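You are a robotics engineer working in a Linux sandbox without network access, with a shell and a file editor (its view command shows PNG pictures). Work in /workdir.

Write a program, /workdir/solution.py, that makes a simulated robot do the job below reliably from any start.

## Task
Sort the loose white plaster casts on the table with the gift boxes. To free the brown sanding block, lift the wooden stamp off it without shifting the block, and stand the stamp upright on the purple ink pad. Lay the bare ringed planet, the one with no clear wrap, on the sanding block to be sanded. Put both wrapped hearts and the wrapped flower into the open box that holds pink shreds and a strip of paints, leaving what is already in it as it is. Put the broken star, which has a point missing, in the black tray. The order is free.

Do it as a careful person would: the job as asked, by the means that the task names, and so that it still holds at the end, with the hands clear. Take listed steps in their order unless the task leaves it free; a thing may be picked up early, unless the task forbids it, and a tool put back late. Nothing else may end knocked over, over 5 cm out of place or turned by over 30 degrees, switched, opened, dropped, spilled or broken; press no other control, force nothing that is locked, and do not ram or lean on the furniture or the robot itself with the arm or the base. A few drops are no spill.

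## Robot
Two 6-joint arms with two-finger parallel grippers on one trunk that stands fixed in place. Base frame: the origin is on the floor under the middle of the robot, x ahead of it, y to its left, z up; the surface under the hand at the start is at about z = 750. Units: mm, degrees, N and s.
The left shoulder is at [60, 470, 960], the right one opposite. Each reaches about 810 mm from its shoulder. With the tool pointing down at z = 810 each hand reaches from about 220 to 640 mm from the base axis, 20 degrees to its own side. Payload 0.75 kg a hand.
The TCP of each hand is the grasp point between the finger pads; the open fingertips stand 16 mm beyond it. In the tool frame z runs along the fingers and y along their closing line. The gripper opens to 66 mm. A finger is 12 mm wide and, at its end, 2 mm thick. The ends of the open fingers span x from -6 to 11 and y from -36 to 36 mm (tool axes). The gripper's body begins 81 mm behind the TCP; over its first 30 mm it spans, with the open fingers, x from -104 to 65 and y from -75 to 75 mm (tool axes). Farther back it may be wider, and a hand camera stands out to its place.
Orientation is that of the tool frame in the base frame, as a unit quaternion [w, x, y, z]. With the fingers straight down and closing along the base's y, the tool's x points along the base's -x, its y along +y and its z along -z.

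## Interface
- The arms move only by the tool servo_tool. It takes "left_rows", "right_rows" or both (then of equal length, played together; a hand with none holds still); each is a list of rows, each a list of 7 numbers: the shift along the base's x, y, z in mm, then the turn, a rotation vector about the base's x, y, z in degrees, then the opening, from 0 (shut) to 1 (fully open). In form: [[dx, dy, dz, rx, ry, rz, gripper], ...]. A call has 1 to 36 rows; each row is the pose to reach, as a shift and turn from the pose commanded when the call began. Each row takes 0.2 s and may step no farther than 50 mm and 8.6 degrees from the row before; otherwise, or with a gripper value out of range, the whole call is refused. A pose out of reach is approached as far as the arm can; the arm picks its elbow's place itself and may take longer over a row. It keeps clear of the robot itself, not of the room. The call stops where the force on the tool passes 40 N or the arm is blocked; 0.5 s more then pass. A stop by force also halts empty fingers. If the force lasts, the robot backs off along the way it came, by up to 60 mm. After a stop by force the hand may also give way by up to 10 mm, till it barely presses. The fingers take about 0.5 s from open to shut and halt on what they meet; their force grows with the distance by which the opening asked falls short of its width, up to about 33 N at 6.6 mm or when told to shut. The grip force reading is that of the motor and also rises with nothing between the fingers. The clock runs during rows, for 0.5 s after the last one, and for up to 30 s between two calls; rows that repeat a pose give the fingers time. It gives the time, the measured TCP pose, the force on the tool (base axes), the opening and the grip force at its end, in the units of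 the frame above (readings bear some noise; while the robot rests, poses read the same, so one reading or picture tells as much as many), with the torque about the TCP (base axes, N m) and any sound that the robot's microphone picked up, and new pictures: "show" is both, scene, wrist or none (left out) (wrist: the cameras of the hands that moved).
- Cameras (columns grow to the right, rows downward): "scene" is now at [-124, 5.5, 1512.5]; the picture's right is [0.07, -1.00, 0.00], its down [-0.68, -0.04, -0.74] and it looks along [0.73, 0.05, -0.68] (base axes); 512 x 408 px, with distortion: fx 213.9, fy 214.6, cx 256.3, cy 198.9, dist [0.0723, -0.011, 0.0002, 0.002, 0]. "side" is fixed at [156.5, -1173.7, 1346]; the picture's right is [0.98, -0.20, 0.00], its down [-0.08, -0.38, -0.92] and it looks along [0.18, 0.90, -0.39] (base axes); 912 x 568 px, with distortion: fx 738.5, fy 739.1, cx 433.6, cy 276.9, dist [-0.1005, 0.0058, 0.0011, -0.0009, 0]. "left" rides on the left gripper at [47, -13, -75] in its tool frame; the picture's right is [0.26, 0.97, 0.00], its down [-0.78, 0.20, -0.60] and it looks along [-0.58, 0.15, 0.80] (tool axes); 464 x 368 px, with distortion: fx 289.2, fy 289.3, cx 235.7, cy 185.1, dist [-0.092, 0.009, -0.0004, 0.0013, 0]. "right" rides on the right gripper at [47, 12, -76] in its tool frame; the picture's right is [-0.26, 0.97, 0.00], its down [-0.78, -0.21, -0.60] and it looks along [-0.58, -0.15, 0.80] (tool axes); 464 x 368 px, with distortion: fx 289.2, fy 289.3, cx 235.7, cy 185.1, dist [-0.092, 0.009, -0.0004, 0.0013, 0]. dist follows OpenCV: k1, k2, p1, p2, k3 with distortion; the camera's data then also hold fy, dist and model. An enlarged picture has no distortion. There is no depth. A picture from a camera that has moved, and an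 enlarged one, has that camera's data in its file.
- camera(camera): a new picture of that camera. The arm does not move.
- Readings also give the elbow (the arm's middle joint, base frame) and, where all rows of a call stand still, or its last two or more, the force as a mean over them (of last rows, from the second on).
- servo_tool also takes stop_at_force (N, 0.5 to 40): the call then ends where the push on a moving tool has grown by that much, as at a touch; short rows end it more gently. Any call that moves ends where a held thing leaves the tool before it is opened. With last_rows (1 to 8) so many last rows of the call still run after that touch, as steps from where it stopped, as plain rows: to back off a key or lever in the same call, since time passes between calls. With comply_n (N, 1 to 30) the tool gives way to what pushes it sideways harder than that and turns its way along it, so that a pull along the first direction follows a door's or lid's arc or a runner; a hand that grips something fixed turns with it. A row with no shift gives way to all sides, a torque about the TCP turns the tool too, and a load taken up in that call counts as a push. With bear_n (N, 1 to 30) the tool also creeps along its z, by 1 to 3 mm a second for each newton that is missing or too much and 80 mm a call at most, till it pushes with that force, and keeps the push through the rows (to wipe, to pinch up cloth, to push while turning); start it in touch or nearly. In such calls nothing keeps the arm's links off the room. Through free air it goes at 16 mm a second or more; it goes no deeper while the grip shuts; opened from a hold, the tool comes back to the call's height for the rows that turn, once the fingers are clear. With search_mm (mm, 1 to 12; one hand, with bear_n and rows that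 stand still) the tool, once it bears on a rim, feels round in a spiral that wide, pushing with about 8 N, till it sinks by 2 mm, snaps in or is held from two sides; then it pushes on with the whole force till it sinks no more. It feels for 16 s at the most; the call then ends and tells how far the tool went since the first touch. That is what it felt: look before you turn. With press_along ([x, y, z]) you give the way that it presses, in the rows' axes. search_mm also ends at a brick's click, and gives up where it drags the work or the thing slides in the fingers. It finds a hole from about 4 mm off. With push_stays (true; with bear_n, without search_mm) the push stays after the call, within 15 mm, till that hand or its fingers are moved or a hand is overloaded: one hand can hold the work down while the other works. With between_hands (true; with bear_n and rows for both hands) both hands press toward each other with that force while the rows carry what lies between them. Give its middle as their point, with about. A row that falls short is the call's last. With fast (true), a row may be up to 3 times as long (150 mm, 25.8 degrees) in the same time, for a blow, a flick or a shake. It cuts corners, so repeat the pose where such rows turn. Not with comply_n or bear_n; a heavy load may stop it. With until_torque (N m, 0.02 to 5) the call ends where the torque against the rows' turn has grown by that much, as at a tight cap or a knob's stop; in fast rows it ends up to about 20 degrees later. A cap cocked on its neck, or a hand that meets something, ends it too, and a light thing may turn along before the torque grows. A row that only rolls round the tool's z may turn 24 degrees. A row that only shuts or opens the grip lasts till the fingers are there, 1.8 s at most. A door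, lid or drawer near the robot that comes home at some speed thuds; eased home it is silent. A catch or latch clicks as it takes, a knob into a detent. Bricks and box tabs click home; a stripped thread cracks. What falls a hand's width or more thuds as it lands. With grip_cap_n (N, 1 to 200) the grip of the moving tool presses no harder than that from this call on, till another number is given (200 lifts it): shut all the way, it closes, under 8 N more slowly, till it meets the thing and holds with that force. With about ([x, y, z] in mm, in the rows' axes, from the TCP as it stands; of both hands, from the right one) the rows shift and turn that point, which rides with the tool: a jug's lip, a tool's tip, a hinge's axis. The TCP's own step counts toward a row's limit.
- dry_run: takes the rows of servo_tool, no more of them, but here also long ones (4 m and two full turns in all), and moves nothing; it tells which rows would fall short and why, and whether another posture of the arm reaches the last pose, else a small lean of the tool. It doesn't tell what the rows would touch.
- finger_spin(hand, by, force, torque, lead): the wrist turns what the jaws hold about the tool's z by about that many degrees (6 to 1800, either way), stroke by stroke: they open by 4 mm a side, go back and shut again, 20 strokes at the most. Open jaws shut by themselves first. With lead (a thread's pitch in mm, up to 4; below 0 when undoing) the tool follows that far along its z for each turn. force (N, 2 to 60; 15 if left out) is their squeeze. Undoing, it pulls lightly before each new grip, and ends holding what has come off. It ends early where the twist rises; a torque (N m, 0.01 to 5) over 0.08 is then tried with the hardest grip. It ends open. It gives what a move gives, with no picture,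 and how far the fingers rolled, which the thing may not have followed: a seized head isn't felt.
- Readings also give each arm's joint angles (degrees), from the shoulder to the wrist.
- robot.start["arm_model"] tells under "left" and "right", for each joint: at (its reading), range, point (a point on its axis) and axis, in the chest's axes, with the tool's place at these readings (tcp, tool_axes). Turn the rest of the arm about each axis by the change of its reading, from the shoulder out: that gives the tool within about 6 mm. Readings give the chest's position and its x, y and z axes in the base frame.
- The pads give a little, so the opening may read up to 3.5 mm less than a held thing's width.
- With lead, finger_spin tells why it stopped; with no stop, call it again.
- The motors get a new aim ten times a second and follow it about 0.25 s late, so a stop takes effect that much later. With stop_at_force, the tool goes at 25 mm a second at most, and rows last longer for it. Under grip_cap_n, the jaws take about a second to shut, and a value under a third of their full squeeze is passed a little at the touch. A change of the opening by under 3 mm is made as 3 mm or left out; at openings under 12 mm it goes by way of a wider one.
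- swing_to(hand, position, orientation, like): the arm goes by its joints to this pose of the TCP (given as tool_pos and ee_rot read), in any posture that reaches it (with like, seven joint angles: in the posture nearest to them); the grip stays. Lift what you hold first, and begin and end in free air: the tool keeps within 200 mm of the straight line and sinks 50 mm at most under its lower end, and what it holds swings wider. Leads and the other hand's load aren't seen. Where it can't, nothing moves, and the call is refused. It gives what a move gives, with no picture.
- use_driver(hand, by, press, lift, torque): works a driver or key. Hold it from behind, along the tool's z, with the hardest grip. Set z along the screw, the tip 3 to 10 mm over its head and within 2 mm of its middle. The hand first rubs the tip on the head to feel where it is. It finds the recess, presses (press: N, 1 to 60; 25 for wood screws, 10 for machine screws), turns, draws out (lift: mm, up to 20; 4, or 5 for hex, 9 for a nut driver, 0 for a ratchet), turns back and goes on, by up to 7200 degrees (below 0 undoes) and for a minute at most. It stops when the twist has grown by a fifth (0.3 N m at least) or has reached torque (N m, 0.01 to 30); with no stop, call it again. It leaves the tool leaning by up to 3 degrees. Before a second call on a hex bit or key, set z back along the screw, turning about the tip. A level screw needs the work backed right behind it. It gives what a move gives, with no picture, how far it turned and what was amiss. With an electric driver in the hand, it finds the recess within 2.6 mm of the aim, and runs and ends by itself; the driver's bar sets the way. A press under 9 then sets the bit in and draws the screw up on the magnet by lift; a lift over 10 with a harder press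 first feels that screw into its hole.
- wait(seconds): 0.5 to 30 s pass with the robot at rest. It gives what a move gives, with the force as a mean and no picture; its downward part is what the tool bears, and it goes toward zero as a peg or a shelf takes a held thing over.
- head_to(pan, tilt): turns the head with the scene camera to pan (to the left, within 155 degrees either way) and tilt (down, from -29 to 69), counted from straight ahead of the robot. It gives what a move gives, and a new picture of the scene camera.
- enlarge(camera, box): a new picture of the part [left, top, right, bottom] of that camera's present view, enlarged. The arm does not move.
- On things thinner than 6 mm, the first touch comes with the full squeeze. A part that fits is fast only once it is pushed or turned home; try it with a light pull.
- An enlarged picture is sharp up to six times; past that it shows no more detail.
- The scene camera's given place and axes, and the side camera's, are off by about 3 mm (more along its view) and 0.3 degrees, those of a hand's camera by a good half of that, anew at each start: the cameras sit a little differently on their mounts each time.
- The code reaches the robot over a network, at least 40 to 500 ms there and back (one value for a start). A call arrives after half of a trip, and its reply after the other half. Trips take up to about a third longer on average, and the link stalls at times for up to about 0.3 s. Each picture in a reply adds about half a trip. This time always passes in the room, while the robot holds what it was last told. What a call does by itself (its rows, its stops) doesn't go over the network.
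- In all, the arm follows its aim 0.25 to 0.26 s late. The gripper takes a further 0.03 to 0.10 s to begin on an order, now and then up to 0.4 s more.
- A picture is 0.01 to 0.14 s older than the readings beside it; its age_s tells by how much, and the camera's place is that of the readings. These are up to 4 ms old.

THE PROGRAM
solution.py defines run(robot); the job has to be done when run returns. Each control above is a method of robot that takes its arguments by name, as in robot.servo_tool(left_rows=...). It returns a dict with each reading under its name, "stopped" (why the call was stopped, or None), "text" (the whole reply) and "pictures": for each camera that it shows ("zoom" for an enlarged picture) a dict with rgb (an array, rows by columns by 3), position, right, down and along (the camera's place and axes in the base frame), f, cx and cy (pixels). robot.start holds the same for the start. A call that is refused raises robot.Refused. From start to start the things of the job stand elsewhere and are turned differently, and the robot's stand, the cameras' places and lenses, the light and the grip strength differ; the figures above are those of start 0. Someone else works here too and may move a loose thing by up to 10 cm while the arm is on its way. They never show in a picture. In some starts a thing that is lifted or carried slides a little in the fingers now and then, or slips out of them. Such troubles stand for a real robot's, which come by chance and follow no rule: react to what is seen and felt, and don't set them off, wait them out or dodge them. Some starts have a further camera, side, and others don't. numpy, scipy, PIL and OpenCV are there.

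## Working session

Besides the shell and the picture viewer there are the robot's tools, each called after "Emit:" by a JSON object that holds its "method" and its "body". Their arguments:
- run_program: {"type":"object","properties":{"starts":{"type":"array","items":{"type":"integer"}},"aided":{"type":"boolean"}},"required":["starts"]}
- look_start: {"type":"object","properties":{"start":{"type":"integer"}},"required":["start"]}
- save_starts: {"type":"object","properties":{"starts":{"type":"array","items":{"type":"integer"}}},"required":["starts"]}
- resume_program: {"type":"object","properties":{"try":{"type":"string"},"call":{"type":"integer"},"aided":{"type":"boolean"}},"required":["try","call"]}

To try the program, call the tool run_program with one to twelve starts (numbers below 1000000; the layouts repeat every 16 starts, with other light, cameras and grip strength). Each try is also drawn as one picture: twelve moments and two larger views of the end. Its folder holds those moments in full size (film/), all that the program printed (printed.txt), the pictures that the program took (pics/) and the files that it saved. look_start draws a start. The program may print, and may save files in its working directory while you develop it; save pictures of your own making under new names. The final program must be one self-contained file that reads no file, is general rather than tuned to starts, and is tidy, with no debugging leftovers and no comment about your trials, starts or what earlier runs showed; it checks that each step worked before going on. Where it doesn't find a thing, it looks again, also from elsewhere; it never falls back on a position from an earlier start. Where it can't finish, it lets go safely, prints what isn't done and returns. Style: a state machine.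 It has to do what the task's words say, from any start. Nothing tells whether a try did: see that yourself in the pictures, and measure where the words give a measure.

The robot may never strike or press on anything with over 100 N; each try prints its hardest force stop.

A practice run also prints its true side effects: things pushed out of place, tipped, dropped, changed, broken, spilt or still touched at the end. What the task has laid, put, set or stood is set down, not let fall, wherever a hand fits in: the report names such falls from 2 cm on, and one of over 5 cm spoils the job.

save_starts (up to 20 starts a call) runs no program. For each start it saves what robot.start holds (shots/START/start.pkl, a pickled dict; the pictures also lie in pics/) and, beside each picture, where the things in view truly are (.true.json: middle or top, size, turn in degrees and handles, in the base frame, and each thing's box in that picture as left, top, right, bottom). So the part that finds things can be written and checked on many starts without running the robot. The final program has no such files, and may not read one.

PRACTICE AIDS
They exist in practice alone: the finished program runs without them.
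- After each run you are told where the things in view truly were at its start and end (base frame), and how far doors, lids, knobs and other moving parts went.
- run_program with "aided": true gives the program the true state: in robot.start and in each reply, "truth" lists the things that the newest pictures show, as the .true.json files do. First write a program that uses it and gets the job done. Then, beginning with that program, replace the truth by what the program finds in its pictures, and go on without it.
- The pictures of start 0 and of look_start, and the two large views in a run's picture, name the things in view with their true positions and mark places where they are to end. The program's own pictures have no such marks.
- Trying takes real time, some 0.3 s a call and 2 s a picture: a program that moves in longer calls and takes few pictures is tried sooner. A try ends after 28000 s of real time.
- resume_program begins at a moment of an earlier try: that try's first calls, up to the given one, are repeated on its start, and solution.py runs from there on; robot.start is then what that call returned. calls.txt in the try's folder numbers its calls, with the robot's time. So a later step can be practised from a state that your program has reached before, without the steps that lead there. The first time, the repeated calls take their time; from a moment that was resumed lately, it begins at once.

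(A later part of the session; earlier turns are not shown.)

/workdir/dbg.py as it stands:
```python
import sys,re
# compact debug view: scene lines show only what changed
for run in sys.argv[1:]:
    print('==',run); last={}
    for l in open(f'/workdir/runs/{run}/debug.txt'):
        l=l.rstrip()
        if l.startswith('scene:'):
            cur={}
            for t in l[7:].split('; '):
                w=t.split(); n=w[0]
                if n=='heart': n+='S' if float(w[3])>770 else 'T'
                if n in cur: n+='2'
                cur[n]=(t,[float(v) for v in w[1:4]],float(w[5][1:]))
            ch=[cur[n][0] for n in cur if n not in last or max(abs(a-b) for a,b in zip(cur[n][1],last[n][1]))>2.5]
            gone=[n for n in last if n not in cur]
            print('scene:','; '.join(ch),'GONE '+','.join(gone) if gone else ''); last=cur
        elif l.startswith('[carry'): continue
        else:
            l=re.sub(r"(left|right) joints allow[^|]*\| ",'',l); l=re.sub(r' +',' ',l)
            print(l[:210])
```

```bash
cd /workdir; python3 dbg.py 010_start4 | cut -c1-200;  python3 dbg.py 010_start7 | head -32 | cut -c1-200
```

```text
== 010_start4
scene: box 373 81 750 y1 s1.00; block 408 -269 750 y-90 s0.80; pad 402 -176 750 y0 s0.82; sponge 406 -89 750 y-90 s0.77; tray 523 -419 750 y90 s0.82; stamp 405 -268 781 y-90 s0.57; star 400 -444 750 y
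 cal left 3 [ 0.1 -0.5 0.1 -1.4 0.1 -0.8 -5.2 2.3 -0.2]
 cal right 3 [ 0. -0.3 0.3 -1.9 1. 2.7 -0.5 2.3 -1.6]
[choose call 28 t 51]
MOVE heart: right y48 l28 q5=16 room13 turn-20 up24 bk40 slot 63.0 cost41 to [357.1 143.4 790. ]
 look heart shift [ 4.5 -7.5] turn -2 score 0.63 pics 3 gain [79 78 76] call 31
 down miss [ 0.3 -1. 0.7 -0.1 -0.1 -0. ] gap 66.0
 !! call 34 time_s: 66.0 | stopped in row 2 (right hand): the held thing left the tool; the commanded pose is now the measured one stopped in row 2 (right hand): the held thing left the tool; the comm
 shut miss [ 2.2 2.6 2.6 0.5 -0.5 0.1] gap 0.0
TROUBLE the fingers missed the heart call 35
[recover call 35 t 67]
scene: heart 432 -72 782 y-63 s0.64 
[choose call 43 t 76]
MOVE stamp: right y60 l8 q5=43 room10 turn-90 up16 bk0 slot None cost5 to [ 402.2 -175.9 764.5]
 look stamp shift [ 1. -4.] turn -4 score 0.72 pics 4 gain [ 91 96 104] call 46
 down miss [-0.2 0.5 0.7 0.1 -0.1 -0.3] gap 59.6
 shut miss [-1. 1.3 -1.2 -0.1 -0. -0.6] gap 24.6
 carried miss [-1.5 -2. 0.1 -0.3 -0. -0.1] gap 24.6
 look ink pad shift [ 1.5 -4. ] turn 1 score 0.47 pics 4 gain [ 91 96 104] call 51
 set miss [ 0.3 -0.3 0.9 0. -0.2 -0.3] gap 24.6
scene: block 405 -270 750 y-90 s0.96; stamp 399 -178 764 y2 s0.63 
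[choose call 61 t 112]
MOVE broken star: right y-19 l0 q5=34 room23 turn0 up34 bk0 slot None cost5 to [ 522.7 -418.9 754. ]
 look broken star shift [ 0.5 -1. ] turn 0 score 0.86 pics 5 gain [84 88 92] call 64
 down miss [ 0.1 -0.1 0.7 -0.2 0.1 0. ] gap 62.7
 shut miss [ 1.9 -0.3 -0.1 0.1 -0.2 0.1] gap 41.6
 carried miss [-0.5 -1. -0.4 -0. 0.2 -0.3] gap 41.4
 look black tray shift [ 0. -0.5] turn 1 score 0.43 pics 6 gain [82 86 92] call 69
 set miss [ 0.9 0.8 1.4 0.1 -0.1 0.3] gap 41.4
scene: tray 523 -428 750 y90 s0.49; star 524 -416 754 y159 s0.70 
[choose call 79 t 144]
MOVE PRE planet: right y-85 l-20 q5=37 room5 turn0 PUSH slot None cost21 to [ 409. -382.5 750. ]
 look planet shift [-0.5 0. ] turn 2 score 0.73 pics 7 gain [91 88 82] call 82
 down miss [ 0.4 -0.3 -0.2 0.1 -0.1 0.1] gap 66.0
 pushed miss [-0.8 0.4 -0.4 -0.1 0.4 0.5] gap 53.9
scene: block 402 -269 750 y88 s0.95; planet 411 -376 750 y3 s0.83 
[choose call 94 t 173]
MOVE planet: right y169 l12 q5=52 room6 turn-100 up16 bk0 slot None cost8 to [ 402.2 -269.1 781. ]
 look planet shift [ 1. -1.] turn 0 score 0.94 pics 8 gain [118 113 107] call 97
 down miss [ 2.3 0.9 0.7 0.4 -0.3 -0.1] gap 62.0
 shut miss [ 1.8 1. 0.2 0.4 -0.3 -0.1] gap 42.2
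 !! call 101 time_s: 198.4 | stopped in row 12 (right hand): the held thing left the tool; the commanded pose is now the measured one stopped in row 12 (right hand): the held thing left the tool; the 
TROUBLE the right arm was stopped: stopped in row 12 (right hand): the held thing left the tool; the commanded pose is now the measured one call 101
[recover call 101 t 198]
scene: planet 401 -369 750 y9 s0.76 
[choose call 109 t 209]
MOVE PRE planet: right y-81 l-8 q5=35 room11 turn0 PUSH slot None cost13 to [ 405.5 -400.6 750. ]
 look planet shift [0. 0.] turn 1 score 0.86 pics 9 gain [91 90 85] call 112
 down miss [ 1. 0.3 0.4 0. -0.1 -0.3] gap 66.0
 pushed miss [-0.1 -0.5 -0.4 -0.1 0.3 0.1] gap 54.8
scene: planet 403 -394 750 y11 s0.83 
[choose call 124 t 238]
MOVE planet: right y25 l0 q5=36 room20 turn-60 up16 bk0 slot None cost5 to [ 402.2 -269.1 781. ]
 look planet shift [-0.5 -2. ] turn -1 score 0.91 pics 10 gain [90 93 97] call 127
 down miss [-0.3 -0.1 0.1 0.1 0.3 -0.2] gap 61.6
 shut miss [ 1.3 0.1 0. 0.2 -0. 0. ] gap 43.6
 carried miss [-0.9 -0.9 -1.4 0. 0.1 0. ] gap 43.6
 look sanding block shift [ 2.5 -2.5] turn 1 score 0.27 pics 11 gain [93 97 98] call 132
TROUBLE the sanding block isn't where it was call 132
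[recover call 132 t 261]
 carried miss [-0.2 -0. -1.3 -0.1 0.2 0.3] gap 43.6
 set miss [ 0.8 0.2 1.7 0.2 -0.1 -0.3] gap 43.6
scene:  
[choose call 143 t 278]
MOVE planet: right y23 l0 q5=36 room19 turn-60 up16 bk0 slot None cost5 to [ 402.2 -269.1 781. ]
 look planet shift [-1. -2.] turn 0 score 0.91 pics 12 gain [85 88 90] call 146
 down miss [-0.7 -0.4 0.1 0.2 -0.2 -0.1] gap 61.6
 shut miss [ 0.5 0. -0.3 -0.1 -0.2 -0.1] gap 43.8
 carried miss [-1.1 -0.6 0.3 -0.1 0.2 -0.2] gap 43.8
 look sanding block shift [ 3. -2.5] turn 2 score 0.26 pics 13 gain [87 90 93] call 151
 set miss [ 1.6 -0.1 1.3 -0.1 -0.4 0.2] gap 43.8
scene: planet 403 -266 781 y-51 s0.67 
[choose call 161 t 311]
MOVE flower: left y-158 l-12 q5=23 room10 turn0 up24 bk12 slot 63.0 cost21 to [357.2 140.4 790. ]
 look flower shift [0. 2.5] turn 1 score 0.67 pics 4 gain [102 105 113] call 164
 down miss [ 0.3 0.4 0.8 0.2 -0.2 0.7] gap 66.0
 shut miss [0.7 3.8 0.4 0.4 0.1 0.8] gap 52.8
 carried miss [-0.1 0.5 -2.3 0.3 0. 0.5] gap 52.6
 look open box shift [7.3 6.9] turn 0 score 0.67 pics 4 gain [102 105 113] call 170
TROUBLE the open box isn't where it was call 170
[recover call 170 t 342]
 carried miss [-0.7 0.5 -0.6 0.1 -0.2 0.1] gap 52.6
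 set miss [ 3.4 0.3 3.2 -0. -1. 0.4] gap 52.6
scene: flower 411 403 750 y17 s0.61 
[choose call 181 t 367]
MOVE flower: left y17 l36 q5=24 room16 turn0 up24 bk0 slot 63.0 cost24 to [357.1 143.4 790. ]
 look flower shift [-0.5 -0.5] turn 4 score 0.63 pics 5 gain [123 130 144] call 184
 down miss [-2.4 -1.3 -0.1 -0.1 0.1 0.2] gap 66.0
 shut miss [ 0.2 0.2 0. -0.2 0. 0. ] gap 52.8
 carried miss [ 0.4 1.6 -1.2 -0.1 0.2 -0. ] gap 52.8
 look open box shift [-2.8 3.8] turn 0 score 0.67 pics 5 gain [123 130 144] call 190
 set miss [ 0.7 -1.2 0.1 -0.3 0. -0.1] gap 52.8
scene:  GONE flower
[choose call 200 t 409]
MOVE heart: left y-51 l8 q5=27 room15 turn-130 up24 bk40 slot -63.0 cost24 to [358.3 17.4 790. ]
 look heart shift [ 0. -0.5] turn 3 score 0.82 pics 6 gain [112 114 123] call 203
 down miss [-1.6 -0.6 -0.3 -0.2 0. 0.2] gap 65.8
 !! call 206 time_s: 431.1 | stopped in row 1 (left hand): the held thing left the tool; the commanded pose is now the measured one stopped in row 1 (left hand): the held thing left the tool; the comm
 shut miss [-0.3 -2. -0.6 -0.3 -0. 0.2] gap 44.4
 carried miss [ 2.7 -2. 4.2 -0.2 0.9 -0. ] gap 44.4
 look open box shift [0. 0.] turn 0 score 0.00 pics 6 gain [112 114 123] call 210
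 set miss [ 3.9 -3.2 7.2 -0.4 0.7 -0.3] gap 44.0
scene:  GONE heartT
[choose call 221 t 462]
[finish call 221 t 462]
== 010_start7
scene: box 375 79 750 y1 s1.00; block 410 -269 750 y-89 s0.77; pad 405 -176 750 y0 s0.81; sponge 408 -90 750 y-89 s0.77; tray 526 -419 750 y90 s0.84; stamp 408 -268 781 y-90 s0.63; flower 403 309 750 
 cal left 3 [-0.6 -0.5 -0.1 3.2 1.4 -0.8 -2.4 -8.9 -1. ]
 cal right 3 [ 1.2 0.2 0. -6.2 0.3 -3.8 1.2 7.8 2.3]
[choose call 28 t 49]
MOVE heart: right y-138 l-20 q5=28 room9 turn-80 up24 bk24 slot -63.0 cost38 to [361. 15.2 790. ]
 look heart shift [ 7.5 -0.5] turn -4 score 0.72 pics 3 gain [67 65 65] call 32
 down miss [-0.7 -0.8 0.3 0.3 0.3 -0. ] gap 66.0
 shut miss [ 0.5 -0.3 0.3 0.3 0. -0.1] gap 54.7
 !! call 36 time_s: 70.5 | stopped in row 5 (right hand): the held thing left the tool; the commanded pose is now the measured one stopped in row 5 (right hand): the held thing left the tool; the comm
TROUBLE the right arm was stopped: stopped in row 5 (right hand): the held thing left the tool; the commanded pose is now the measured one call 36
[recover call 36 t 70]
scene: heart 417 -86 782 y-88 s0.64 
[choose call 45 t 84]
MOVE heart: right y46 l28 q5=17 room8 turn-20 up24 bk40 slot 63.0 cost40 to [358.4 141.2 790. ]
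 look heart shift [8.5 0.5] turn -1 score 0.57 pics 3 gain [67 65 65] call 48
 down miss [ 0.7 -1.2 0.5 -0.1 0. -0.3] gap 65.6
 shut miss [ 1.7 -0.3 1.3 0.2 -0.2 -0.5] gap 54.7
 carried miss [-2. -1.8 0.7 -0.1 0.2 -0.3] gap 54.7
 look open box shift [0. 0.] turn 0 score 0.00 pics 3 gain [67 65 65] call 54
TROUBLE the open box isn't where it was call 54
[recover call 54 t 112]
 carried miss [-1.5 -2.8 1. -0.1 0. -0.1] gap 54.7
 set miss [-1.6 0.5 2.3 0.1 -0. 0.1] gap 54.7
scene:  
[choose call 66 t 135]
MOVE heart: right y48 l28 q5=17 room8 turn-20 up24 bk40 slot 63.0 cost41 to [358.4 141.2 790. ]
 look heart shift [8. 0.5] turn -2 score 0.56 pics 3 gain [67 65 65] call 69
 down miss [ 0.5 -1.7 2. -0. -0.4 -0.1] gap 65.6
 shut miss [ 1.6 -1.6 1.9 0.2 -0.4 -0.4] gap 54.4
 carried miss [ 0.3 -0.8 -0.1 -0. 0.2 -0.5] gap 54.4
 look open box shift [13.8 1.1] turn 0 score 0.33 pics 3 gain [67 65 65] call 75Traceback (most recent call last):
  File "/workdir/dbg.py", line 20, in <module>
    print(l[:210])
    ~~~~~^^^^^^^^^
BrokenPipeError: [Errno 32] Broken pipe
```

```bash
cd /workdir; python3 dbg.py 010_start5 | grep -v '^\[' | grep -v '!!' | cut -c1-160 | head -120; python3 dbg.py 010_start6 | head -22 | cut -c1-200
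```

```text
== 010_start5
scene: box 278 82 750 y1 s1.00; block 309 -262 750 y-90 s0.86; pad 306 -170 750 y0 s0.73; sponge 309 -85 750 y90 s0.78; tray 423 -410 750 y90 s0.93; stamp 309 -
 cal left 3 [ 0.3 -0.1 0.3 -1.9 -0.3 2.5 -0.1 6. -1. ]
 cal right 3 [ 0.3 -0.1 0.3 0.3 -1.5 -0.6 -5. 5.9 -1.6]
MOVE heart: right y-141 l-16 q5=32 room9 turn-10 up24 bk40 slot 63.0 cost31 to [261.5 145. 790. ]
 look heart shift [0. 0.5] turn -2 score 0.77 pics 3 gain [89 85 78] call 32
 down miss [ 0.6 -0.6 -0.3 0.2 -0.1 -0. ] gap 66.0
 shut miss [ 0.9 7.9 5.7 1.2 -0.5 0.2] gap 0.0
TROUBLE the fingers missed the heart call 36
scene: heart 330 -80 782 y-65 s0.71 
MOVE stamp: right y147 l-8 q5=46 room12 turn70 up16 bk0 slot None cost9 to [ 305.8 -170. 764.5]
 look stamp shift [ 2.5 -7. ] turn 9 score 0.62 pics 4 gain [66 67 68] call 48
 down miss [ 0.4 0.2 -1.1 0. -0.1 -0.1] gap 59.7
 shut miss [-0. -0.5 -2.7 -0.3 0.1 -0.1] gap 24.4
 carried miss [-0.8 0.4 -0.7 -0.2 0.2 -0. ] gap 24.4
 look ink pad shift [ 0. -4.5] turn 0 score 0.59 pics 4 gain [66 67 68] call 53
 set miss [ 1.3 0.3 0.4 0.1 -0.4 -0.1] gap 24.4
scene: stamp 302 -165 764 y-30 s0.70 
MOVE broken star: right y33 l-8 q5=32 room36 turn0 up34 bk0 slot None cost5 to [ 422.7 -410. 754. ]
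 look broken star shift [ 0.5 -1.5] turn 0 score 0.87 pics 5 gain [84 78 73] call 67
 down miss [ 0.3 -0.4 -0.6 0.2 -0.5 0.1] gap 60.4
 shut miss [-1. -0.7 -0.8 -0.1 -0.1 0.1] gap 40.4
TROUBLE the right arm was stopped: stopped in row 4 (right hand): the held thing left the tool; the commanded pose is now the measured one call 71
scene:  
MOVE broken star: right y32 l-8 q5=33 room34 turn0 up34 bk0 slot None cost5 to [ 422.7 -410. 754. ]
 look broken star shift [ 0.5 -1.5] turn 0 score 0.86 pics 6 gain [98 91 87] call 82
 down miss [ 0.2 0.4 0.7 -0.2 -0. 0. ] gap 61.6
 shut miss [-0.1 0.5 0.5 -0.2 -0. 0. ] gap 38.9
TROUBLE the right arm was stopped: stopped in row 4 (right hand): the held thing left the tool; the commanded pose is now the measured one call 86
scene: star 277 -467 750 y31 s0.85 
MOVE broken star: right y31 l-8 q5=33 room37 turn0 up34 bk0 slot None cost5 to [ 422.7 -410. 754. ]
 look broken star shift [ 0.5 -1. ] turn 0 score 0.88 pics 7 gain [92 86 82] call 97
 down miss [-0.1 -0.7 -0.3 -0.2 -0. -0.2] gap 61.9
 shut miss [-1.1 -0.8 -1.4 -0.3 0.1 -0.3] gap 40.9
TROUBLE the right arm was stopped: stopped in row 3 (right hand): the held thing left the tool; the commanded pose is now the measured one call 101
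scene:  
MOVE broken star: right y31 l-8 q5=33 room36 turn0 up34 bk0 slot None cost5 to [ 422.7 -410. 754. ]
 look broken star shift [ 0.5 -1. ] turn 0 score 0.87 pics 8 gain [93 86 83] call 112
 down miss [-1.7 0.5 -0.9 0. 0.3 -0.1] gap 62.2
 shut miss [-0.7 0.5 -1.1 0.1 0.1 -0. ] gap 40.8
TROUBLE the right arm was stopped: stopped in row 3 (right hand): the held thing left the tool; the commanded pose is now the measured one call 116
scene:  
MOVE broken star: right y28 l-8 q5=33 room34 turn0 up34 bk0 slot None cost5 to [ 422.7 -410. 754. ]
 look broken star shift [ 0.5 -1. ] turn 0 score 0.86 pics 9 gain [91 87 84] call 127
 down miss [ 0.9 0.1 0.3 -0.2 -0.2 0. ] gap 61.9
 shut miss [ 0.4 0.1 0.2 -0.2 -0.2 0. ] gap 38.9
TROUBLE the right arm was stopped: stopped in row 5 (right hand): the held thing left the tool; the commanded pose is now the measured one call 131
scene:  
MOVE broken star: right y28 l-8 q5=33 room34 turn0 up34 bk0 slot None cost5 to [ 422.7 -410. 754. ]
 look broken star shift [ 0.5 -1. ] turn 0 score 0.86 pics 10 gain [92 89 85] call 142
 down miss [-0.9 0.6 -1. -0.1 0. -0.2] gap 61.6
 shut miss [-1.1 0.6 -1.5 -0.2 0. 0. ] gap 40.9
 carried miss [-2.1 0.5 -1.3 -0.1 0.4 -0.3] gap 40.8
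 look black tray shift [ 1. -0.5] turn 0 score 0.62 pics 11 gain [96 95 91] call 147
 set miss [-0.4 0.3 1.6 -0.2 -0.4 -0.2] gap 40.8
scene: pad 298 -170 750 y0 s0.50; star 423 -408 754 y25 s0.66 
MOVE PRE planet: right y-87 l-20 q5=29 room4 turn0 PUSH slot None cost23 to [ 308.9 -374.5 750. ]
 look planet shift [1. 1.] turn 5 score 0.66 pics 12 gain [81 76 67] call 160
 down miss [-0.3 -0.9 0. 0. -0.1 -0.3] gap 65.8
 pushed miss [ 1.5 0.1 1.4 0. -0.4 0.1] gap 53.9
scene: block 304 -262 750 y86 s0.90; pad 307 -170 750 y0 s0.54; planet 310 -368 750 y0 s0.84 
MOVE planet: right y-14 l-36 q5=69 room8 turn-80 up16 bk0 slot None cost10 to [ 304.1 -261.8 781. ]
 look planet shift [ 2.5 -1.5] turn 1 score 0.95 pics 13 gain [97 97 98] call 175
 down miss [ 0.5 -0. -0.6 -0.1 -0.2 0.2] gap 61.8
 shut miss [-0.7 -0.5 -1. -0.2 0. 0.2] gap 43.0
 carried miss [ 0.2 1.2 1. 0.1 -0. -0.3] gap 43.0
 look sanding block shift [ 3.5 -0.5] turn 2 score 0.46 pics 13 gain [97 97 98] call 180
 set miss [-1.4 -1.2 -0.2 -0.1 0.3 0.1] gap 43.0
scene: planet 303 -259 781 y-79 s0.78 
MOVE flower: left y74 l20 q5=37 room9 turn-50 up24 bk0 slot 63.0 cost16 to [261.5 145. 790. ]
 look flower shift [ 1. -1.] turn 3 score 0.57 pics 4 gain [107 102 103] call 193
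 down miss [-0. -0.6 -0.3 -0.1 -0.1 0. ] gap 66.0
 shut miss [-0.6 0. -1.1 -0.1 -0. -0.1] gap 52.9
 carried miss [-0.6 -0.4 -0.9 -0. 0.3 -0. ] gap 52.8
 look open box shift [-2.6 3.2] turn 0 score 0.33 pics 4 gain [107 102 103] call 199
TROUBLE the open box isn't where it was call 199
 carried miss [-0.7 0.9 -1.8 -0.3 -0.2 -0.3] gap 52.8
 set miss [-0.9 1.4 0.4 0.2 -0.5 -0. ] gap 52.9
scene:  
MOVE flower: left y-105 l-12 q5=31 room12 turn-60 up24 bk12 slot 63.0 cost18 to [261.5 142. 790. ]
 look flower shift [1. 1.] turn 3 score 0.74 pics 5 gain [79 71 69] call 213
 down miss [ 0.8 0.3 0.8 0.2 -0.2 -0. ] gap 65.8
 shut miss [ 0.5 0.7 -0. 0. 0.1 0.2] gap 52.6
 carried miss [-0.3 0.3 1.5 -0.1 0. 0.2] gap 52.6
 look open box shift [3.2 4. ] turn 0 score 0.67 pics 5 gain [79 71 69] call 219
 set miss [ 0.1 0.8 1. 0.1 -0.1 0.2] gap 52.6
scene:  GONE flower
MOVE PRE heart: left y-49 l36 q5=25 room9 turn-30 up16 bk0 slot None cost35 to [292.9 298.5 750. ]
 look heart shift [-0.5 1. ] turn 4 score 0.72 pics 6 gain [90 84 87] call 233
 down miss [ 0.1 -0.5 0.5 0.3 -0.1 -0. ] gap 65.5
 shut miss [ 0.5 -1.7 0.3 -0.1 -0.2 -0.4] gap 54.4
 carried miss [-1. 0.6 0. -0.2 0.2 -0.1] gap 54.4
 set miss [ 1.5 -1.6 2.7 -0.5 -0.1 0.1] gap 54.4
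scene: pad 298 -170 750 y0 s0.56; heart 293 296 750 y-38 s0.73 
MOVE heart: left y-165 l0 q5=28 room10 turn-40 up24 bk40 slot -63.0 cost29 to [264.3 19.1 790. ]
 look heart shift [1.5 0.5] turn 1 score 0.76 pics 7 gain [98 93 95] call 250
 down miss [0.7 0.8 0.9 0. 0.1 0. ] gap 66.0
 shut miss [ 0.9 1.2 0.2 -0. -0.3 -0.1] gap 54.9
TROUBLE the left arm was stopped: stopped in row 8 (left hand): the held thing left the tool; the commanded pose is now the measured one call 254
scene: pad 306 -170 750 y0 s0.58; heart 307 316 750 y-45 s0.66 
MOVE heart: left y-179 l-8 q5=20 room15 turn-30 up24 bk24 slot -63.0 cost32 to [264.3 19.1 790. ]
 look heart shift [2. 1.5] turn 2 score 0.61 pics 8 gain [88 81 80] call 266
 down miss [ 0.1 0.5 -0.7 -0.1 -0. 0.2] gap 65.8
 shut miss [-0. 0.7 -0.8 -0.1 -0. 0.2] gap 54.8
 carried miss [-0.6 -0.5 -1.1 -0.4 -0.1 0. ] gap 54.4
 look open box shift [ 0.7 -1.9] turn 0 score 1.00 pics 8 gain [88 81 80] call 272
 set miss [ 0.6 0.1 0.9 -0.3 -0.2 0.5] gap 54.4
scene: pad 298 -170 750 y0 s0.57 GONE heartT
== 010_start6
scene: box 281 174 750 y1 s1.00; block 310 -173 750 y90 s0.86; pad 307 -81 750 y0 s0.85; sponge 311 5 750 y90 s0.80; tray 462 -334 750 y90 s0.95; stamp 310 -173 781 y-85 s0.61; star 286 -353 750 y143 
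 cal left 3 [ 0.1 0. 0.1 -2.3 -3.4 0. -7.5 -1.2 1.3]
 cal right 3 [ 0.4 -0.6 0.4 -1.9 -0.3 -2.9 -2. -0.5 -4. ]
[choose call 28 t 47]
MOVE stamp: right y-40 l4 q5=53 room12 turn80 up16 bk0 slot None cost5 to [306.8 -80.5 764.5]
 look stamp shift [ 2. -3.5] turn -2 score 0.51 pics 4 gain [70 68 69] call 31
 down miss [-0.6 0.9 -0.2 0.1 0.1 -0. ] gap 60.1
 shut miss [-0.1 -0.8 -2.1 -0. 0.3 -0.2] gap 25.2
 carried miss [-1.5 0.9 -1. -0.2 0.1 -0.1] gap 25.2
 look ink pad shift [5.5 0.5] turn 1 score 0.44 pics 4 gain [70 68 69] call 36
 set miss [ 0.6 -0.1 0.3 -0.2 0.2 -0.3] gap 25.2
scene: block 308 -176 750 y90 s0.92; stamp 306 -79 764 y-10 s0.72 
[choose call 46 t 81]
MOVE heart: left y-131 l-20 q5=85 room4 turn-20 up24 bk24 slot 63.0 cost33 to [264.3 236.4 790. ]
 look heart shift [-5.5 -3. ] turn -3 score 0.34 pics 4 gain [25 29 36] call 49
TROUBLE the heart isn't where it was call 49
[recover call 49 t 95]
TROUBLE row 1 steps farther than a row can; nothing moved call 50 Traceback (most recent call last):
 File "solution.py", line 1225, in run
 state = state()
 File "solution.py", line 1438, in clearTraceback (most recent call last):
  File "/workdir/dbg.py", line 20, in <module>
    print(l[:210])
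    ~~~~~^^^^^^^^^
BrokenPipeError: [Errno 32] Broken pipe
```

```bash
cd /workdir; ls; wc -l src/*; cat src/a_base.py src/b_kin.py
```

```text
V13.pkl
an1.py
an2.py
an3.py
an4.py
an5.py
an6.py
build.py
cal.pkl
dbg.py
debug.txt
dev.py
devlib.py
exp1.py
exp2.py
exp3.py
exp4.py
m1.py
m2.py
m3.py
mont.py
pics
reg0.py
runs
shots
solution.py
src
start0
sub.py
t1.py
t10.py
t11.py
t12.py
t13.py
t14.py
t15.py
t16.py
t17.py
t18.py
t19.py
t2.py
t20.py
t21.py
t22.py
t3.py
t4.py
t5.py
t6.py
t7.py
t8.py
t9.py
tab.py
tr.py
v
x1.py
  159 src/a_base.py
   51 src/b_kin.py
   80 src/c_survey.py
  160 src/d_things.py
  214 src/e_find.py
  220 src/f_arm.py
  288 src/g_plan.py
  306 src/h_job.py
   76 src/z_debug.py
 1554 total
"""Sorts plaster casts on a table with two soft, roughly calibrated arms.

The head camera maps the table and finds the things by their outlines. Each
hand learns where it truly is by matching its own pictures to that map. Every
grasp and carry is planned against a model of the hand and of what stands
around it. A state machine (class Job) runs the steps and checks each of them.

Units are mm and degrees, in the robot's base frame unless noted.
"""
import contextlib
import itertools
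from dataclasses import dataclass, field, replace

import cv2
import numpy as np
from scipy.spatial.transform import Rotation

TABLE_Z = 750.0
UP = np.array([0.0, 0.0, 1.0])


# --------------------------------------------------------------------------
# Geometry
# --------------------------------------------------------------------------

def turn_about(axis, degrees):
    """Rotation matrices about the x (0), y (1) or z (2) axis."""
    angle = np.radians(degrees)
    i, j = (axis + 1) % 3, (axis + 2) % 3
    out = np.zeros(np.shape(angle) + (3, 3))
    out[..., axis, axis] = 1.0
    out[..., i, i] = out[..., j, j] = np.cos(angle)
    out[..., j, i] = np.sin(angle)
    out[..., i, j] = -np.sin(angle)
    return out


def from_vector(degrees):
    return Rotation.from_rotvec(degrees, degrees=True).as_matrix()


def to_vector(matrix):
    return Rotation.from_matrix(matrix).as_rotvec(degrees=True)


def wrap(degrees, period=360.0):
    return (degrees + period / 2) % period - period / 2


def unit(vectors):
    return vectors / (np.linalg.norm(vectors, axis=-1, keepdims=True) + 1e-9)


@dataclass(frozen=True)
class Pose:
    """A place and an orientation (its columns are the frame's axes)."""
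    at: np.ndarray
    axes: np.ndarray

    @staticmethod
    def level(x, y, z, yaw):
        return Pose(np.array([x, y, z], float), turn_about(2, yaw))

    @property
    def yaw(self):
        return float(np.degrees(np.arctan2(self.axes[1, 0], self.axes[0, 0])))

    def __matmul__(self, other):
        return Pose(self.at + self.axes @ other.at, self.axes @ other.axes)

    def inverse(self):
        return Pose(-self.axes.T @ self.at, self.axes.T)

    def to_base(self, points):
        return np.asarray(points, float) @ self.axes.T + self.at

    def to_local(self, points):
        return (np.asarray(points, float) - self.at) @ self.axes

    def shifted(self, shift):
        return Pose(self.at + shift, self.axes)

    def nudged(self, step):
        """Shifted by step[:3] and turned by the rotation vector step[3:]."""
        return Pose(self.at + step[:3], from_vector(step[3:]) @ self.axes)

    def step_to(self, other):
        return np.r_[other.at - self.at, to_vector(other.axes @ self.axes.T)]

    def line_to(self, other, mm=10.0, degrees=4.0):
        """Evenly spaced poses up to the other one, without this one."""
        step = self.step_to(other)
        count = int(np.ceil(max(np.linalg.norm(step[:3]) / mm, np.linalg.norm(step[3:]) / degrees, 1)))
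        return [self.nudged(step * k / count) for k in range(1, count + 1)]


@dataclass(frozen=True)
class View:
    """A picture with its camera; the pose's axes are right, down and along."""
    rgb: np.ndarray
    pose: Pose
    focal: np.ndarray
    centre: np.ndarray
    dist: np.ndarray

    @staticmethod
    def of(picture):
        axes = np.stack([picture["right"], picture["down"], picture["along"]], axis=1)
        return View(picture["rgb"],
                    Pose(np.array(picture["position"], float), Rotation.from_matrix(axes).as_matrix()),
                    np.array([picture["f"], picture.get("fy", picture["f"])]),
                    np.array([picture["cx"], picture["cy"]]),
                    np.array(picture.get("dist", np.zeros(5)), float))

    def project(self, points):
        """Pixels of points; those far outside the field of view get -9999."""
        local = self.pose.to_local(points)
        depth = np.maximum(local[..., 2], 1e-3)
        x, y = local[..., 0] / depth, local[..., 1] / depth
        r2 = x * x + y * y
        k1, k2, p1, p2 = self.dist[:4]
        scale = 1 + k1 * r2 + k2 * r2 * r2
        bent = np.stack([x * scale + 2 * p1 * x * y + p2 * (r2 + 2 * x * x),
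                         y * scale + p1 * (r2 + 2 * y * y) + 2 * p2 * x * y], axis=-1)
        return np.where(r2[..., None] < 2.5, bent * self.focal + self.centre, -9999.0)

    def shows(self, pixels, border=2):
        height, width = self.rgb.shape[:2]
        return ((pixels >= border) & (pixels < [width - border, height - border])).all(axis=-1)

    def on_plane(self, pixels, z):
        """Where the rays through the pixels meet the level plane at height z."""
        matrix = np.array([[self.focal[0], 0, self.centre[0]], [0, self.focal[1], self.centre[1]], [0, 0, 1]])
        flat = cv2.undistortPoints(np.asarray(pixels, float).reshape(-1, 1, 2), matrix, self.dist)[:, 0]
        rays = np.c_[flat, np.ones(len(flat))] @ self.pose.axes.T
        points = self.pose.at + rays * ((z - self.pose.at[2]) / rays[:, 2:])
        return points.reshape(np.shape(pixels)[:-1] + (3,))


def sample(image, pixels):
    """The image's values at an array of pixels, interpolated."""
    flat = np.asarray(pixels, np.float32).reshape(-1, 2)
    grid = np.pad(flat, ((0, -len(flat) % 512), (0, 0))).reshape(-1, 512, 2)
    values = cv2.remap(image, grid, None, cv2.INTER_LINEAR, borderMode=cv2.BORDER_REPLICATE)
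    return values.reshape((-1,) + image.shape[2:])[:len(flat)].reshape(np.shape(pixels)[:-1] + image.shape[2:])


def blur(image, sigma):
    return cv2.GaussianBlur(image, (0, 0), sigma)


def disc(radius):
    return cv2.getStructuringElement(cv2.MORPH_ELLIPSE, (2 * radius + 1, 2 * radius + 1))


class Trouble(Exception):
    """A step didn't go as planned; the job looks again and tries anew."""


# --------------------------------------------------------------------------
# Arm kinematics: waist, shoulder, elbow, forearm roll, wrist pitch, hand spin
# --------------------------------------------------------------------------

UPPER_ARM, ELBOW_BEND, FOREARM, WRIST_TO_TCP = 305.85, 11.22, 300.0, 200.0
SHOULDERS = {"left": np.array([60.0, 470.0, 960.0]), "right": np.array([60.0, -470.0, 960.0])}
JOINT_LOW = np.array([-175.0, -104.0, 2.0, -175.0, -105.0, -175.0])
JOINT_HIGH = np.array([175.0, 70.0, 178.0, 175.0, 126.0, 175.0])
WRIST_TO_TOOL = turn_about(1, 90.0)


def chain(side, joints):
    """Elbow, wrist, TCP and tool axes for an array of joint angles."""
    q = np.asarray(joints, float)
    waist = turn_about(2, q[..., 0])
    elbow = SHOULDERS[side] + (waist @ turn_about(1, q[..., 1] + ELBOW_BEND))[..., 2] * UPPER_ARM
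    forearm = waist @ turn_about(1, q[..., 1] + q[..., 2] - 90.0)
    wrist = elbow + forearm[..., 0] * FOREARM
    axes = forearm @ turn_about(0, q[..., 3]) @ turn_about(1, q[..., 4]) @ turn_about(0, q[..., 5]) @ WRIST_TO_TOOL
    return elbow, wrist, wrist + axes[..., 2] * WRIST_TO_TCP, axes


def forward(side, joints):
    return Pose(*chain(side, joints)[2:])


def inverse(side, at, axes):
    """Joint angles (elbow up, wrist bent down) for arrays of poses; NaN beyond reach."""
    wrist = at - axes[..., 2] * WRIST_TO_TCP - SHOULDERS[side]
    waist = np.degrees(np.arctan2(wrist[..., 1], wrist[..., 0]))
    out, height = np.hypot(wrist[..., 0], wrist[..., 1]), wrist[..., 2]
    span = np.hypot(out, height)
    cosine = (UPPER_ARM ** 2 + span ** 2 - FOREARM ** 2) / (2 * UPPER_ARM * span)
    rise = np.arctan2(height, out) + np.arccos(np.where(np.abs(cosine) < 1, cosine, np.nan))
    slope = np.degrees(np.arctan2(height - UPPER_ARM * np.sin(rise), out - UPPER_ARM * np.cos(rise)))
    shoulder = 90.0 - np.degrees(rise) - ELBOW_BEND
    rest = np.swapaxes(turn_about(2, waist) @ turn_about(1, -slope), -1, -2) @ axes @ WRIST_TO_TOOL.T
    return np.stack([waist, shoulder, 90.0 - slope - shoulder,
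                     np.degrees(np.arctan2(rest[..., 1, 0], -rest[..., 2, 0])),
                     np.degrees(np.arccos(np.clip(rest[..., 0, 0], -1, 1))),
                     np.degrees(np.arctan2(rest[..., 0, 1], rest[..., 0, 2]))], axis=-1)


def hand_axes(yaw, lean=0.0):
    """Tool axes: fingers down, leaned about their closing line, then turned.

    At yaw 0 the fingers close along y and a positive lean tips the hand toward the robot.
    """
    return turn_about(2, yaw) @ turn_about(1, 180.0 - lean)
```

```bash
cd /workdir; cat src/f_arm.py
```

```text
# --------------------------------------------------------------------------
# Learning where a hand truly is, from the table's pattern in its pictures
# --------------------------------------------------------------------------

PATCH = 11


def texture(chart):
    """The chart's fine pattern, freed of brightness and contrast."""
    seen = chart.seen.astype(np.float32)
    grey = np.log(chart.rgb.mean(axis=-1).clip(0) + 12)

    def mean(image, sigma):
        return blur(image * seen, sigma) / (blur(seen, sigma) + 1e-6)

    fine = mean(grey, 0.9) - mean(grey, 5)
    return np.float32(fine / np.sqrt(mean(fine * fine, 6) + 0.015 ** 2) * seen)


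class TableMap:
    """The bare table top as the head camera saw it."""

    def __init__(self, view, scene):
        self.chart = Chart.of(view, *WORK_AREA, TABLE_Z + 0.5)
        self.texture = texture(self.chart)
        outlines = [outline for solid in scene.solids() for outline in solid.outlines()]
        self.bare = self.chart.seen & (silhouette(self.chart, outlines, self.chart.seen.shape) == 0)

    def matches(self, view, reach):
        """Points of the table and the pixels at which the view shows them, sought within a reach."""
        corner, size = self.chart.corner, np.array(self.bare.shape)
        first = np.clip(view.pose.at[:2] - 260 - corner[:2], 0, size - 100).astype(int)
        last = np.minimum(first + 520, size)
        chart = Chart.of(view, corner[:2] + first, corner[:2] + last, corner[2])
        window = np.s_[first[0]:last[0], first[1]:last[1]]
        mine, known, wide = texture(chart), self.texture[window], PATCH + reach
        usable = cv2.erode(np.uint8(chart.seen), disc(PATCH + 3)) & cv2.erode(np.uint8(self.bare[window]), disc(6))
        points, guesses = [], []
        for i, j in np.argwhere(usable[wide:-wide:7, wide:-wide:7]) * 7 + wide:
            scores = cv2.matchTemplate(known[i - wide:i + wide + 1, j - wide:j + wide + 1],
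                                       mine[i - PATCH:i + PATCH + 1, j - PATCH:j + PATCH + 1], cv2.TM_CCOEFF_NORMED)
            a, b = np.unravel_index(scores.argmax(), scores.shape)
            if scores[a, b] > 0.6 and 0 < min(a, b) and max(a, b) < 2 * reach:
                before, after = scores[[a - 1, a], [b, b - 1]], scores[[a + 1, a], [b, b + 1]]
                peak = np.array([a, b]) - reach + 0.5 * (before - after) / (before + after - 2 * scores[a, b] - 1e-6)
                guesses.append(chart.corner + [i, j, 0])
                points.append(guesses[-1] + [*peak, 0])
        return np.reshape(points, (-1, 3)), view.project(np.reshape(guesses, (-1, 3)))


class Calibration:
    """A Kalman filter over an arm's joint offsets, the shift of its base and the seat of its camera."""
    START = np.array([1.2, 1.5, 2, 3, 3.5, 3.5, 10, 10, 10, 1.5, 1.5, 1.5, 0.2, 0.2, 0.2])
    DRIFT = np.array([0.1, 0.1, 0.1, 0.3, 0.3, 0.3, 0.6, 0.6, 0.6, 0, 0, 0, 0, 0, 0])

    def __init__(self, side):
        self.side = side
        self.state = np.zeros(15)
        self.spread = np.diag(self.START ** 2)
        self.gain = np.ones(3)      # scales the camera's colours to those of the survey
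        self.pictures = 0
        self.random = np.random.default_rng(0)

    def hand(self, joints, state=None):
        state = self.state if state is None else state
        return forward(self.side, joints + state[:6]).shifted(state[6:9])

    def joints(self, poses):
        """The joint readings at which the hand truly has these poses."""
        at, axes = np.array([pose.at for pose in poses]), np.array([pose.axes for pose in poses])
        return inverse(self.side, at - self.state[6:9], axes) - self.state[:6]

    def corrected(self, view, joints, state=None):
        state = self.state if state is None else state
        seat = forward(self.side, joints).inverse() @ view.pose
        return replace(view, pose=self.hand(joints, state) @ seat.nudged(state[9:]))

    def learn(self, view, joints, table):
        """Updates the filter from a picture; nothing changes unless enough of the table agrees."""
        spread, state = self.spread + np.diag(self.DRIFT ** 2), self.state

        def change(slopes, misses, noise):
            slopes = slopes.reshape(-1, 15)
            posterior = np.linalg.inv(np.linalg.inv(spread) + slopes.T @ slopes / noise ** 2)
            return posterior @ slopes.T @ misses.ravel() / noise ** 2, posterior

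        for reach in ((42, 10, 3), (12, 3))[self.pictures > 0]:
            guess = self.corrected(view, joints, state)
            points, pixels = table.matches(guess, reach)
            if len(points) < 15:
                return False
            slopes = np.stack([(self.corrected(view, joints, state + step).project(points) - guess.project(points)) / 0.01
                               for step in np.eye(15) * 0.01], axis=-1)
            misses = pixels - guess.project(points) + slopes @ (state - self.state)
            agree, tolerance = np.zeros(len(points), bool), 1.6 + reach / 14
            for _ in range(400 if reach > 8 else 60):
                few = self.random.choice(len(points), 3, replace=False)
                step, _ = change(slopes[few], misses[few], 0.7)
                if step @ np.linalg.solve(spread, step) < 30:
                    agree = max(agree, np.linalg.norm(misses - slopes @ step, axis=1) < tolerance, key=np.sum)
            if agree.sum() < 15:
                return False
            step, posterior = change(slopes[agree], misses[agree], np.sqrt(agree.sum() / 15))
            state = self.state + step
        if agree.sum() < 25 or agree.mean() < 0.5:
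            return False
        self.state, self.spread, self.pictures = state, posterior, self.pictures + 1
        known = sample(blur(table.chart.rgb, 2), table.chart.pixels(points[agree]))
        self.gain = np.median(known / (sample(blur(np.nan_to_num(view.rgb), 4), pixels[agree]) + 0.5), axis=0)
        return True


# --------------------------------------------------------------------------
# Driving an arm
# --------------------------------------------------------------------------

FULL_OPENING = 66.0
GRIP_FORCE = 20.0
LEAST_WRIST_BEND = 9.0
JOINT_STEP = 7.0


def finger_points(gap):
    """Points on the edges of each finger, in the tool frame."""
    points = []
    for z in (17, 11, 4, -4, -13, -24, -37, -50, -62):
        back, front = (np.interp(z, [-55, -50, 17], ends) for ends in ([-19, -25, -3.5], [19, 29, 8.5]))
        points += itertools.product((back, (back + front) / 2, front), gap / 2 + np.array([0, min(2 + 0.42 * (17 - z), 28)]), [z])
    return np.array([points, np.multiply(points, [1, -1, 1])])


def sag_and_play(side, joints):
    """How far gravity turns each joint from its command, and how far friction lets it trail."""
    elbow, wrist, tcp, _ = chain(side, np.asarray(joints)[..., None, :] + np.r_[np.eye(6), np.zeros((1, 6))])
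    heights = (0.92 * elbow + 0.84 * wrist + tcp)[..., 2] / 1000
    sag = np.degrees(heights[..., :6] - heights[..., 6:]) * [0, 1.32, 0.86, 2.58, 0.36, 0]
    return sag, [0.15, 0.4, 0.25, 0.19, 0.26, 0.21] + np.abs(sag) * [0, 0.51, 0.3, 0, 0, 0]


class Arm:
    """Moves one arm along joint paths, leading each joint by what friction and gravity hold it back."""

    def __init__(self, robot, side):
        self.robot, self.side = robot, side
        self.calibration = Calibration(side)
        self.opening = FULL_OPENING
        self.read(robot.start)
        self.command = forward(side, self.joints + sag_and_play(side, self.joints)[0])
        self.free_moves = 0

    def read(self, reply):
        w, x, y, z = reply[self.side + "_ee_rot"]
        at = np.array(reply[self.side + "_tool_pos"], float)
        self.joints = inverse(self.side, at, Rotation.from_quat([x, y, z, w]).as_matrix())
        self.gap, self.force = reply[self.side + "_finger_gap"], np.array(reply[self.side + "_force"])

    @property
    def pose(self):
        return self.calibration.hand(self.joints)

    def joints_for(self, poses):
        """Joint readings for the poses; NaN where one is beyond reach or the wrist is too straight."""
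        joints = self.calibration.joints(poses)
        good = ((joints > JOINT_LOW + 3) & (joints < JOINT_HIGH - 3)).all(axis=1)
        good &= (joints[:, 4] > LEAST_WRIST_BEND) & (joints[:, 2] > 12)
        return np.where(good[:, None], joints, np.nan)

    def servo(self, steps, **options):
        rows = [[*map(float, step), self.opening / FULL_OPENING] for step in steps]
        reply = self.robot.servo_tool(**{self.side + "_rows": rows}, **options)
        self.read(reply)
        stopped = reply["stopped"] or ("it fell short" if "short" in reply["text"] else None)
        if stopped:
            self.command, self.free_moves = forward(self.side, self.joints), 0
        return stopped

    def run(self, path, free=True):
        """Goes through the joint readings. A miss in free air corrects the idea of the commanded pose."""
        for part in np.array_split(path, int(np.ceil(len(path) / 34))):
            sags, plays = sag_and_play(self.side, [self.joints, *part])
            trail = np.clip((inverse(self.side, self.command.at, self.command.axes) - self.joints - sags[0]) / plays[0], -1, 1)
            before, aims = self.joints, []
            for joints, sag, play in zip(part, sags[1:], plays[1:]):
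                moves = np.abs(joints - before) > 0.04
                trail, before = np.where(moves, np.sign(joints - before), trail), np.where(moves, joints, before)
                aims.append(joints + sag + trail * play)
            stopped = self.servo([self.command.step_to(forward(self.side, aim)) for aim in aims + aims[-1:]])
            if stopped:
                raise Trouble(f"the {self.side} arm was stopped: {stopped}")
            gain = free * max(1 / (1 + self.free_moves), 0.3)
            self.command = forward(self.side, aims[-1] + gain * np.clip(self.joints - part[-1], -1.5, 1.5))
            self.free_moves += free

    def line(self, *poses, mm=8.0):
        """The joint path along straight lines through the poses, with a pause at each corner."""
        corners = [self.pose, *poses]
        stops = [pose for a, b in zip(corners, corners[1:]) for pose in [a, *a.line_to(b, mm)]]
        path = [self.joints]
        for joints in self.calibration.joints(stops[1:]):
            step = np.abs(joints - path[-1]).max()
            if not step < 60:
                raise Trouble(f"the {self.side} arm can't follow a straight line there")
            path += list(np.linspace(path[-1], joints, int(step / JOINT_STEP) + 2)[1:])
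        return np.array(path[1:])

    def set_fingers(self, opening):
        self.opening = float(np.clip(opening, 0, FULL_OPENING))
        for _ in range(2):
            if not self.servo([np.zeros(6)] * 2, grip_cap_n=GRIP_FORCE):
                break

    def look(self, table):
        """The hand camera's view without the fingers, after learning from it where the hand is."""
        view = View.of(self.robot.camera(camera=self.side)["pictures"][self.side])
        rgb = np.float32(view.rgb)
        for finger in finger_points(self.gap):
            pixels = view.project(forward(self.side, self.joints).to_base(finger))
            cv2.fillConvexPoly(rgb, cv2.convexHull(np.int32(pixels[pixels[:, 0] > -9999])), (np.nan,) * 3)
        self.calibration.learn(replace(view, rgb=rgb), self.joints, table)
        return self.calibration.corrected(replace(view, rgb=rgb * self.calibration.gain), self.joints)
```

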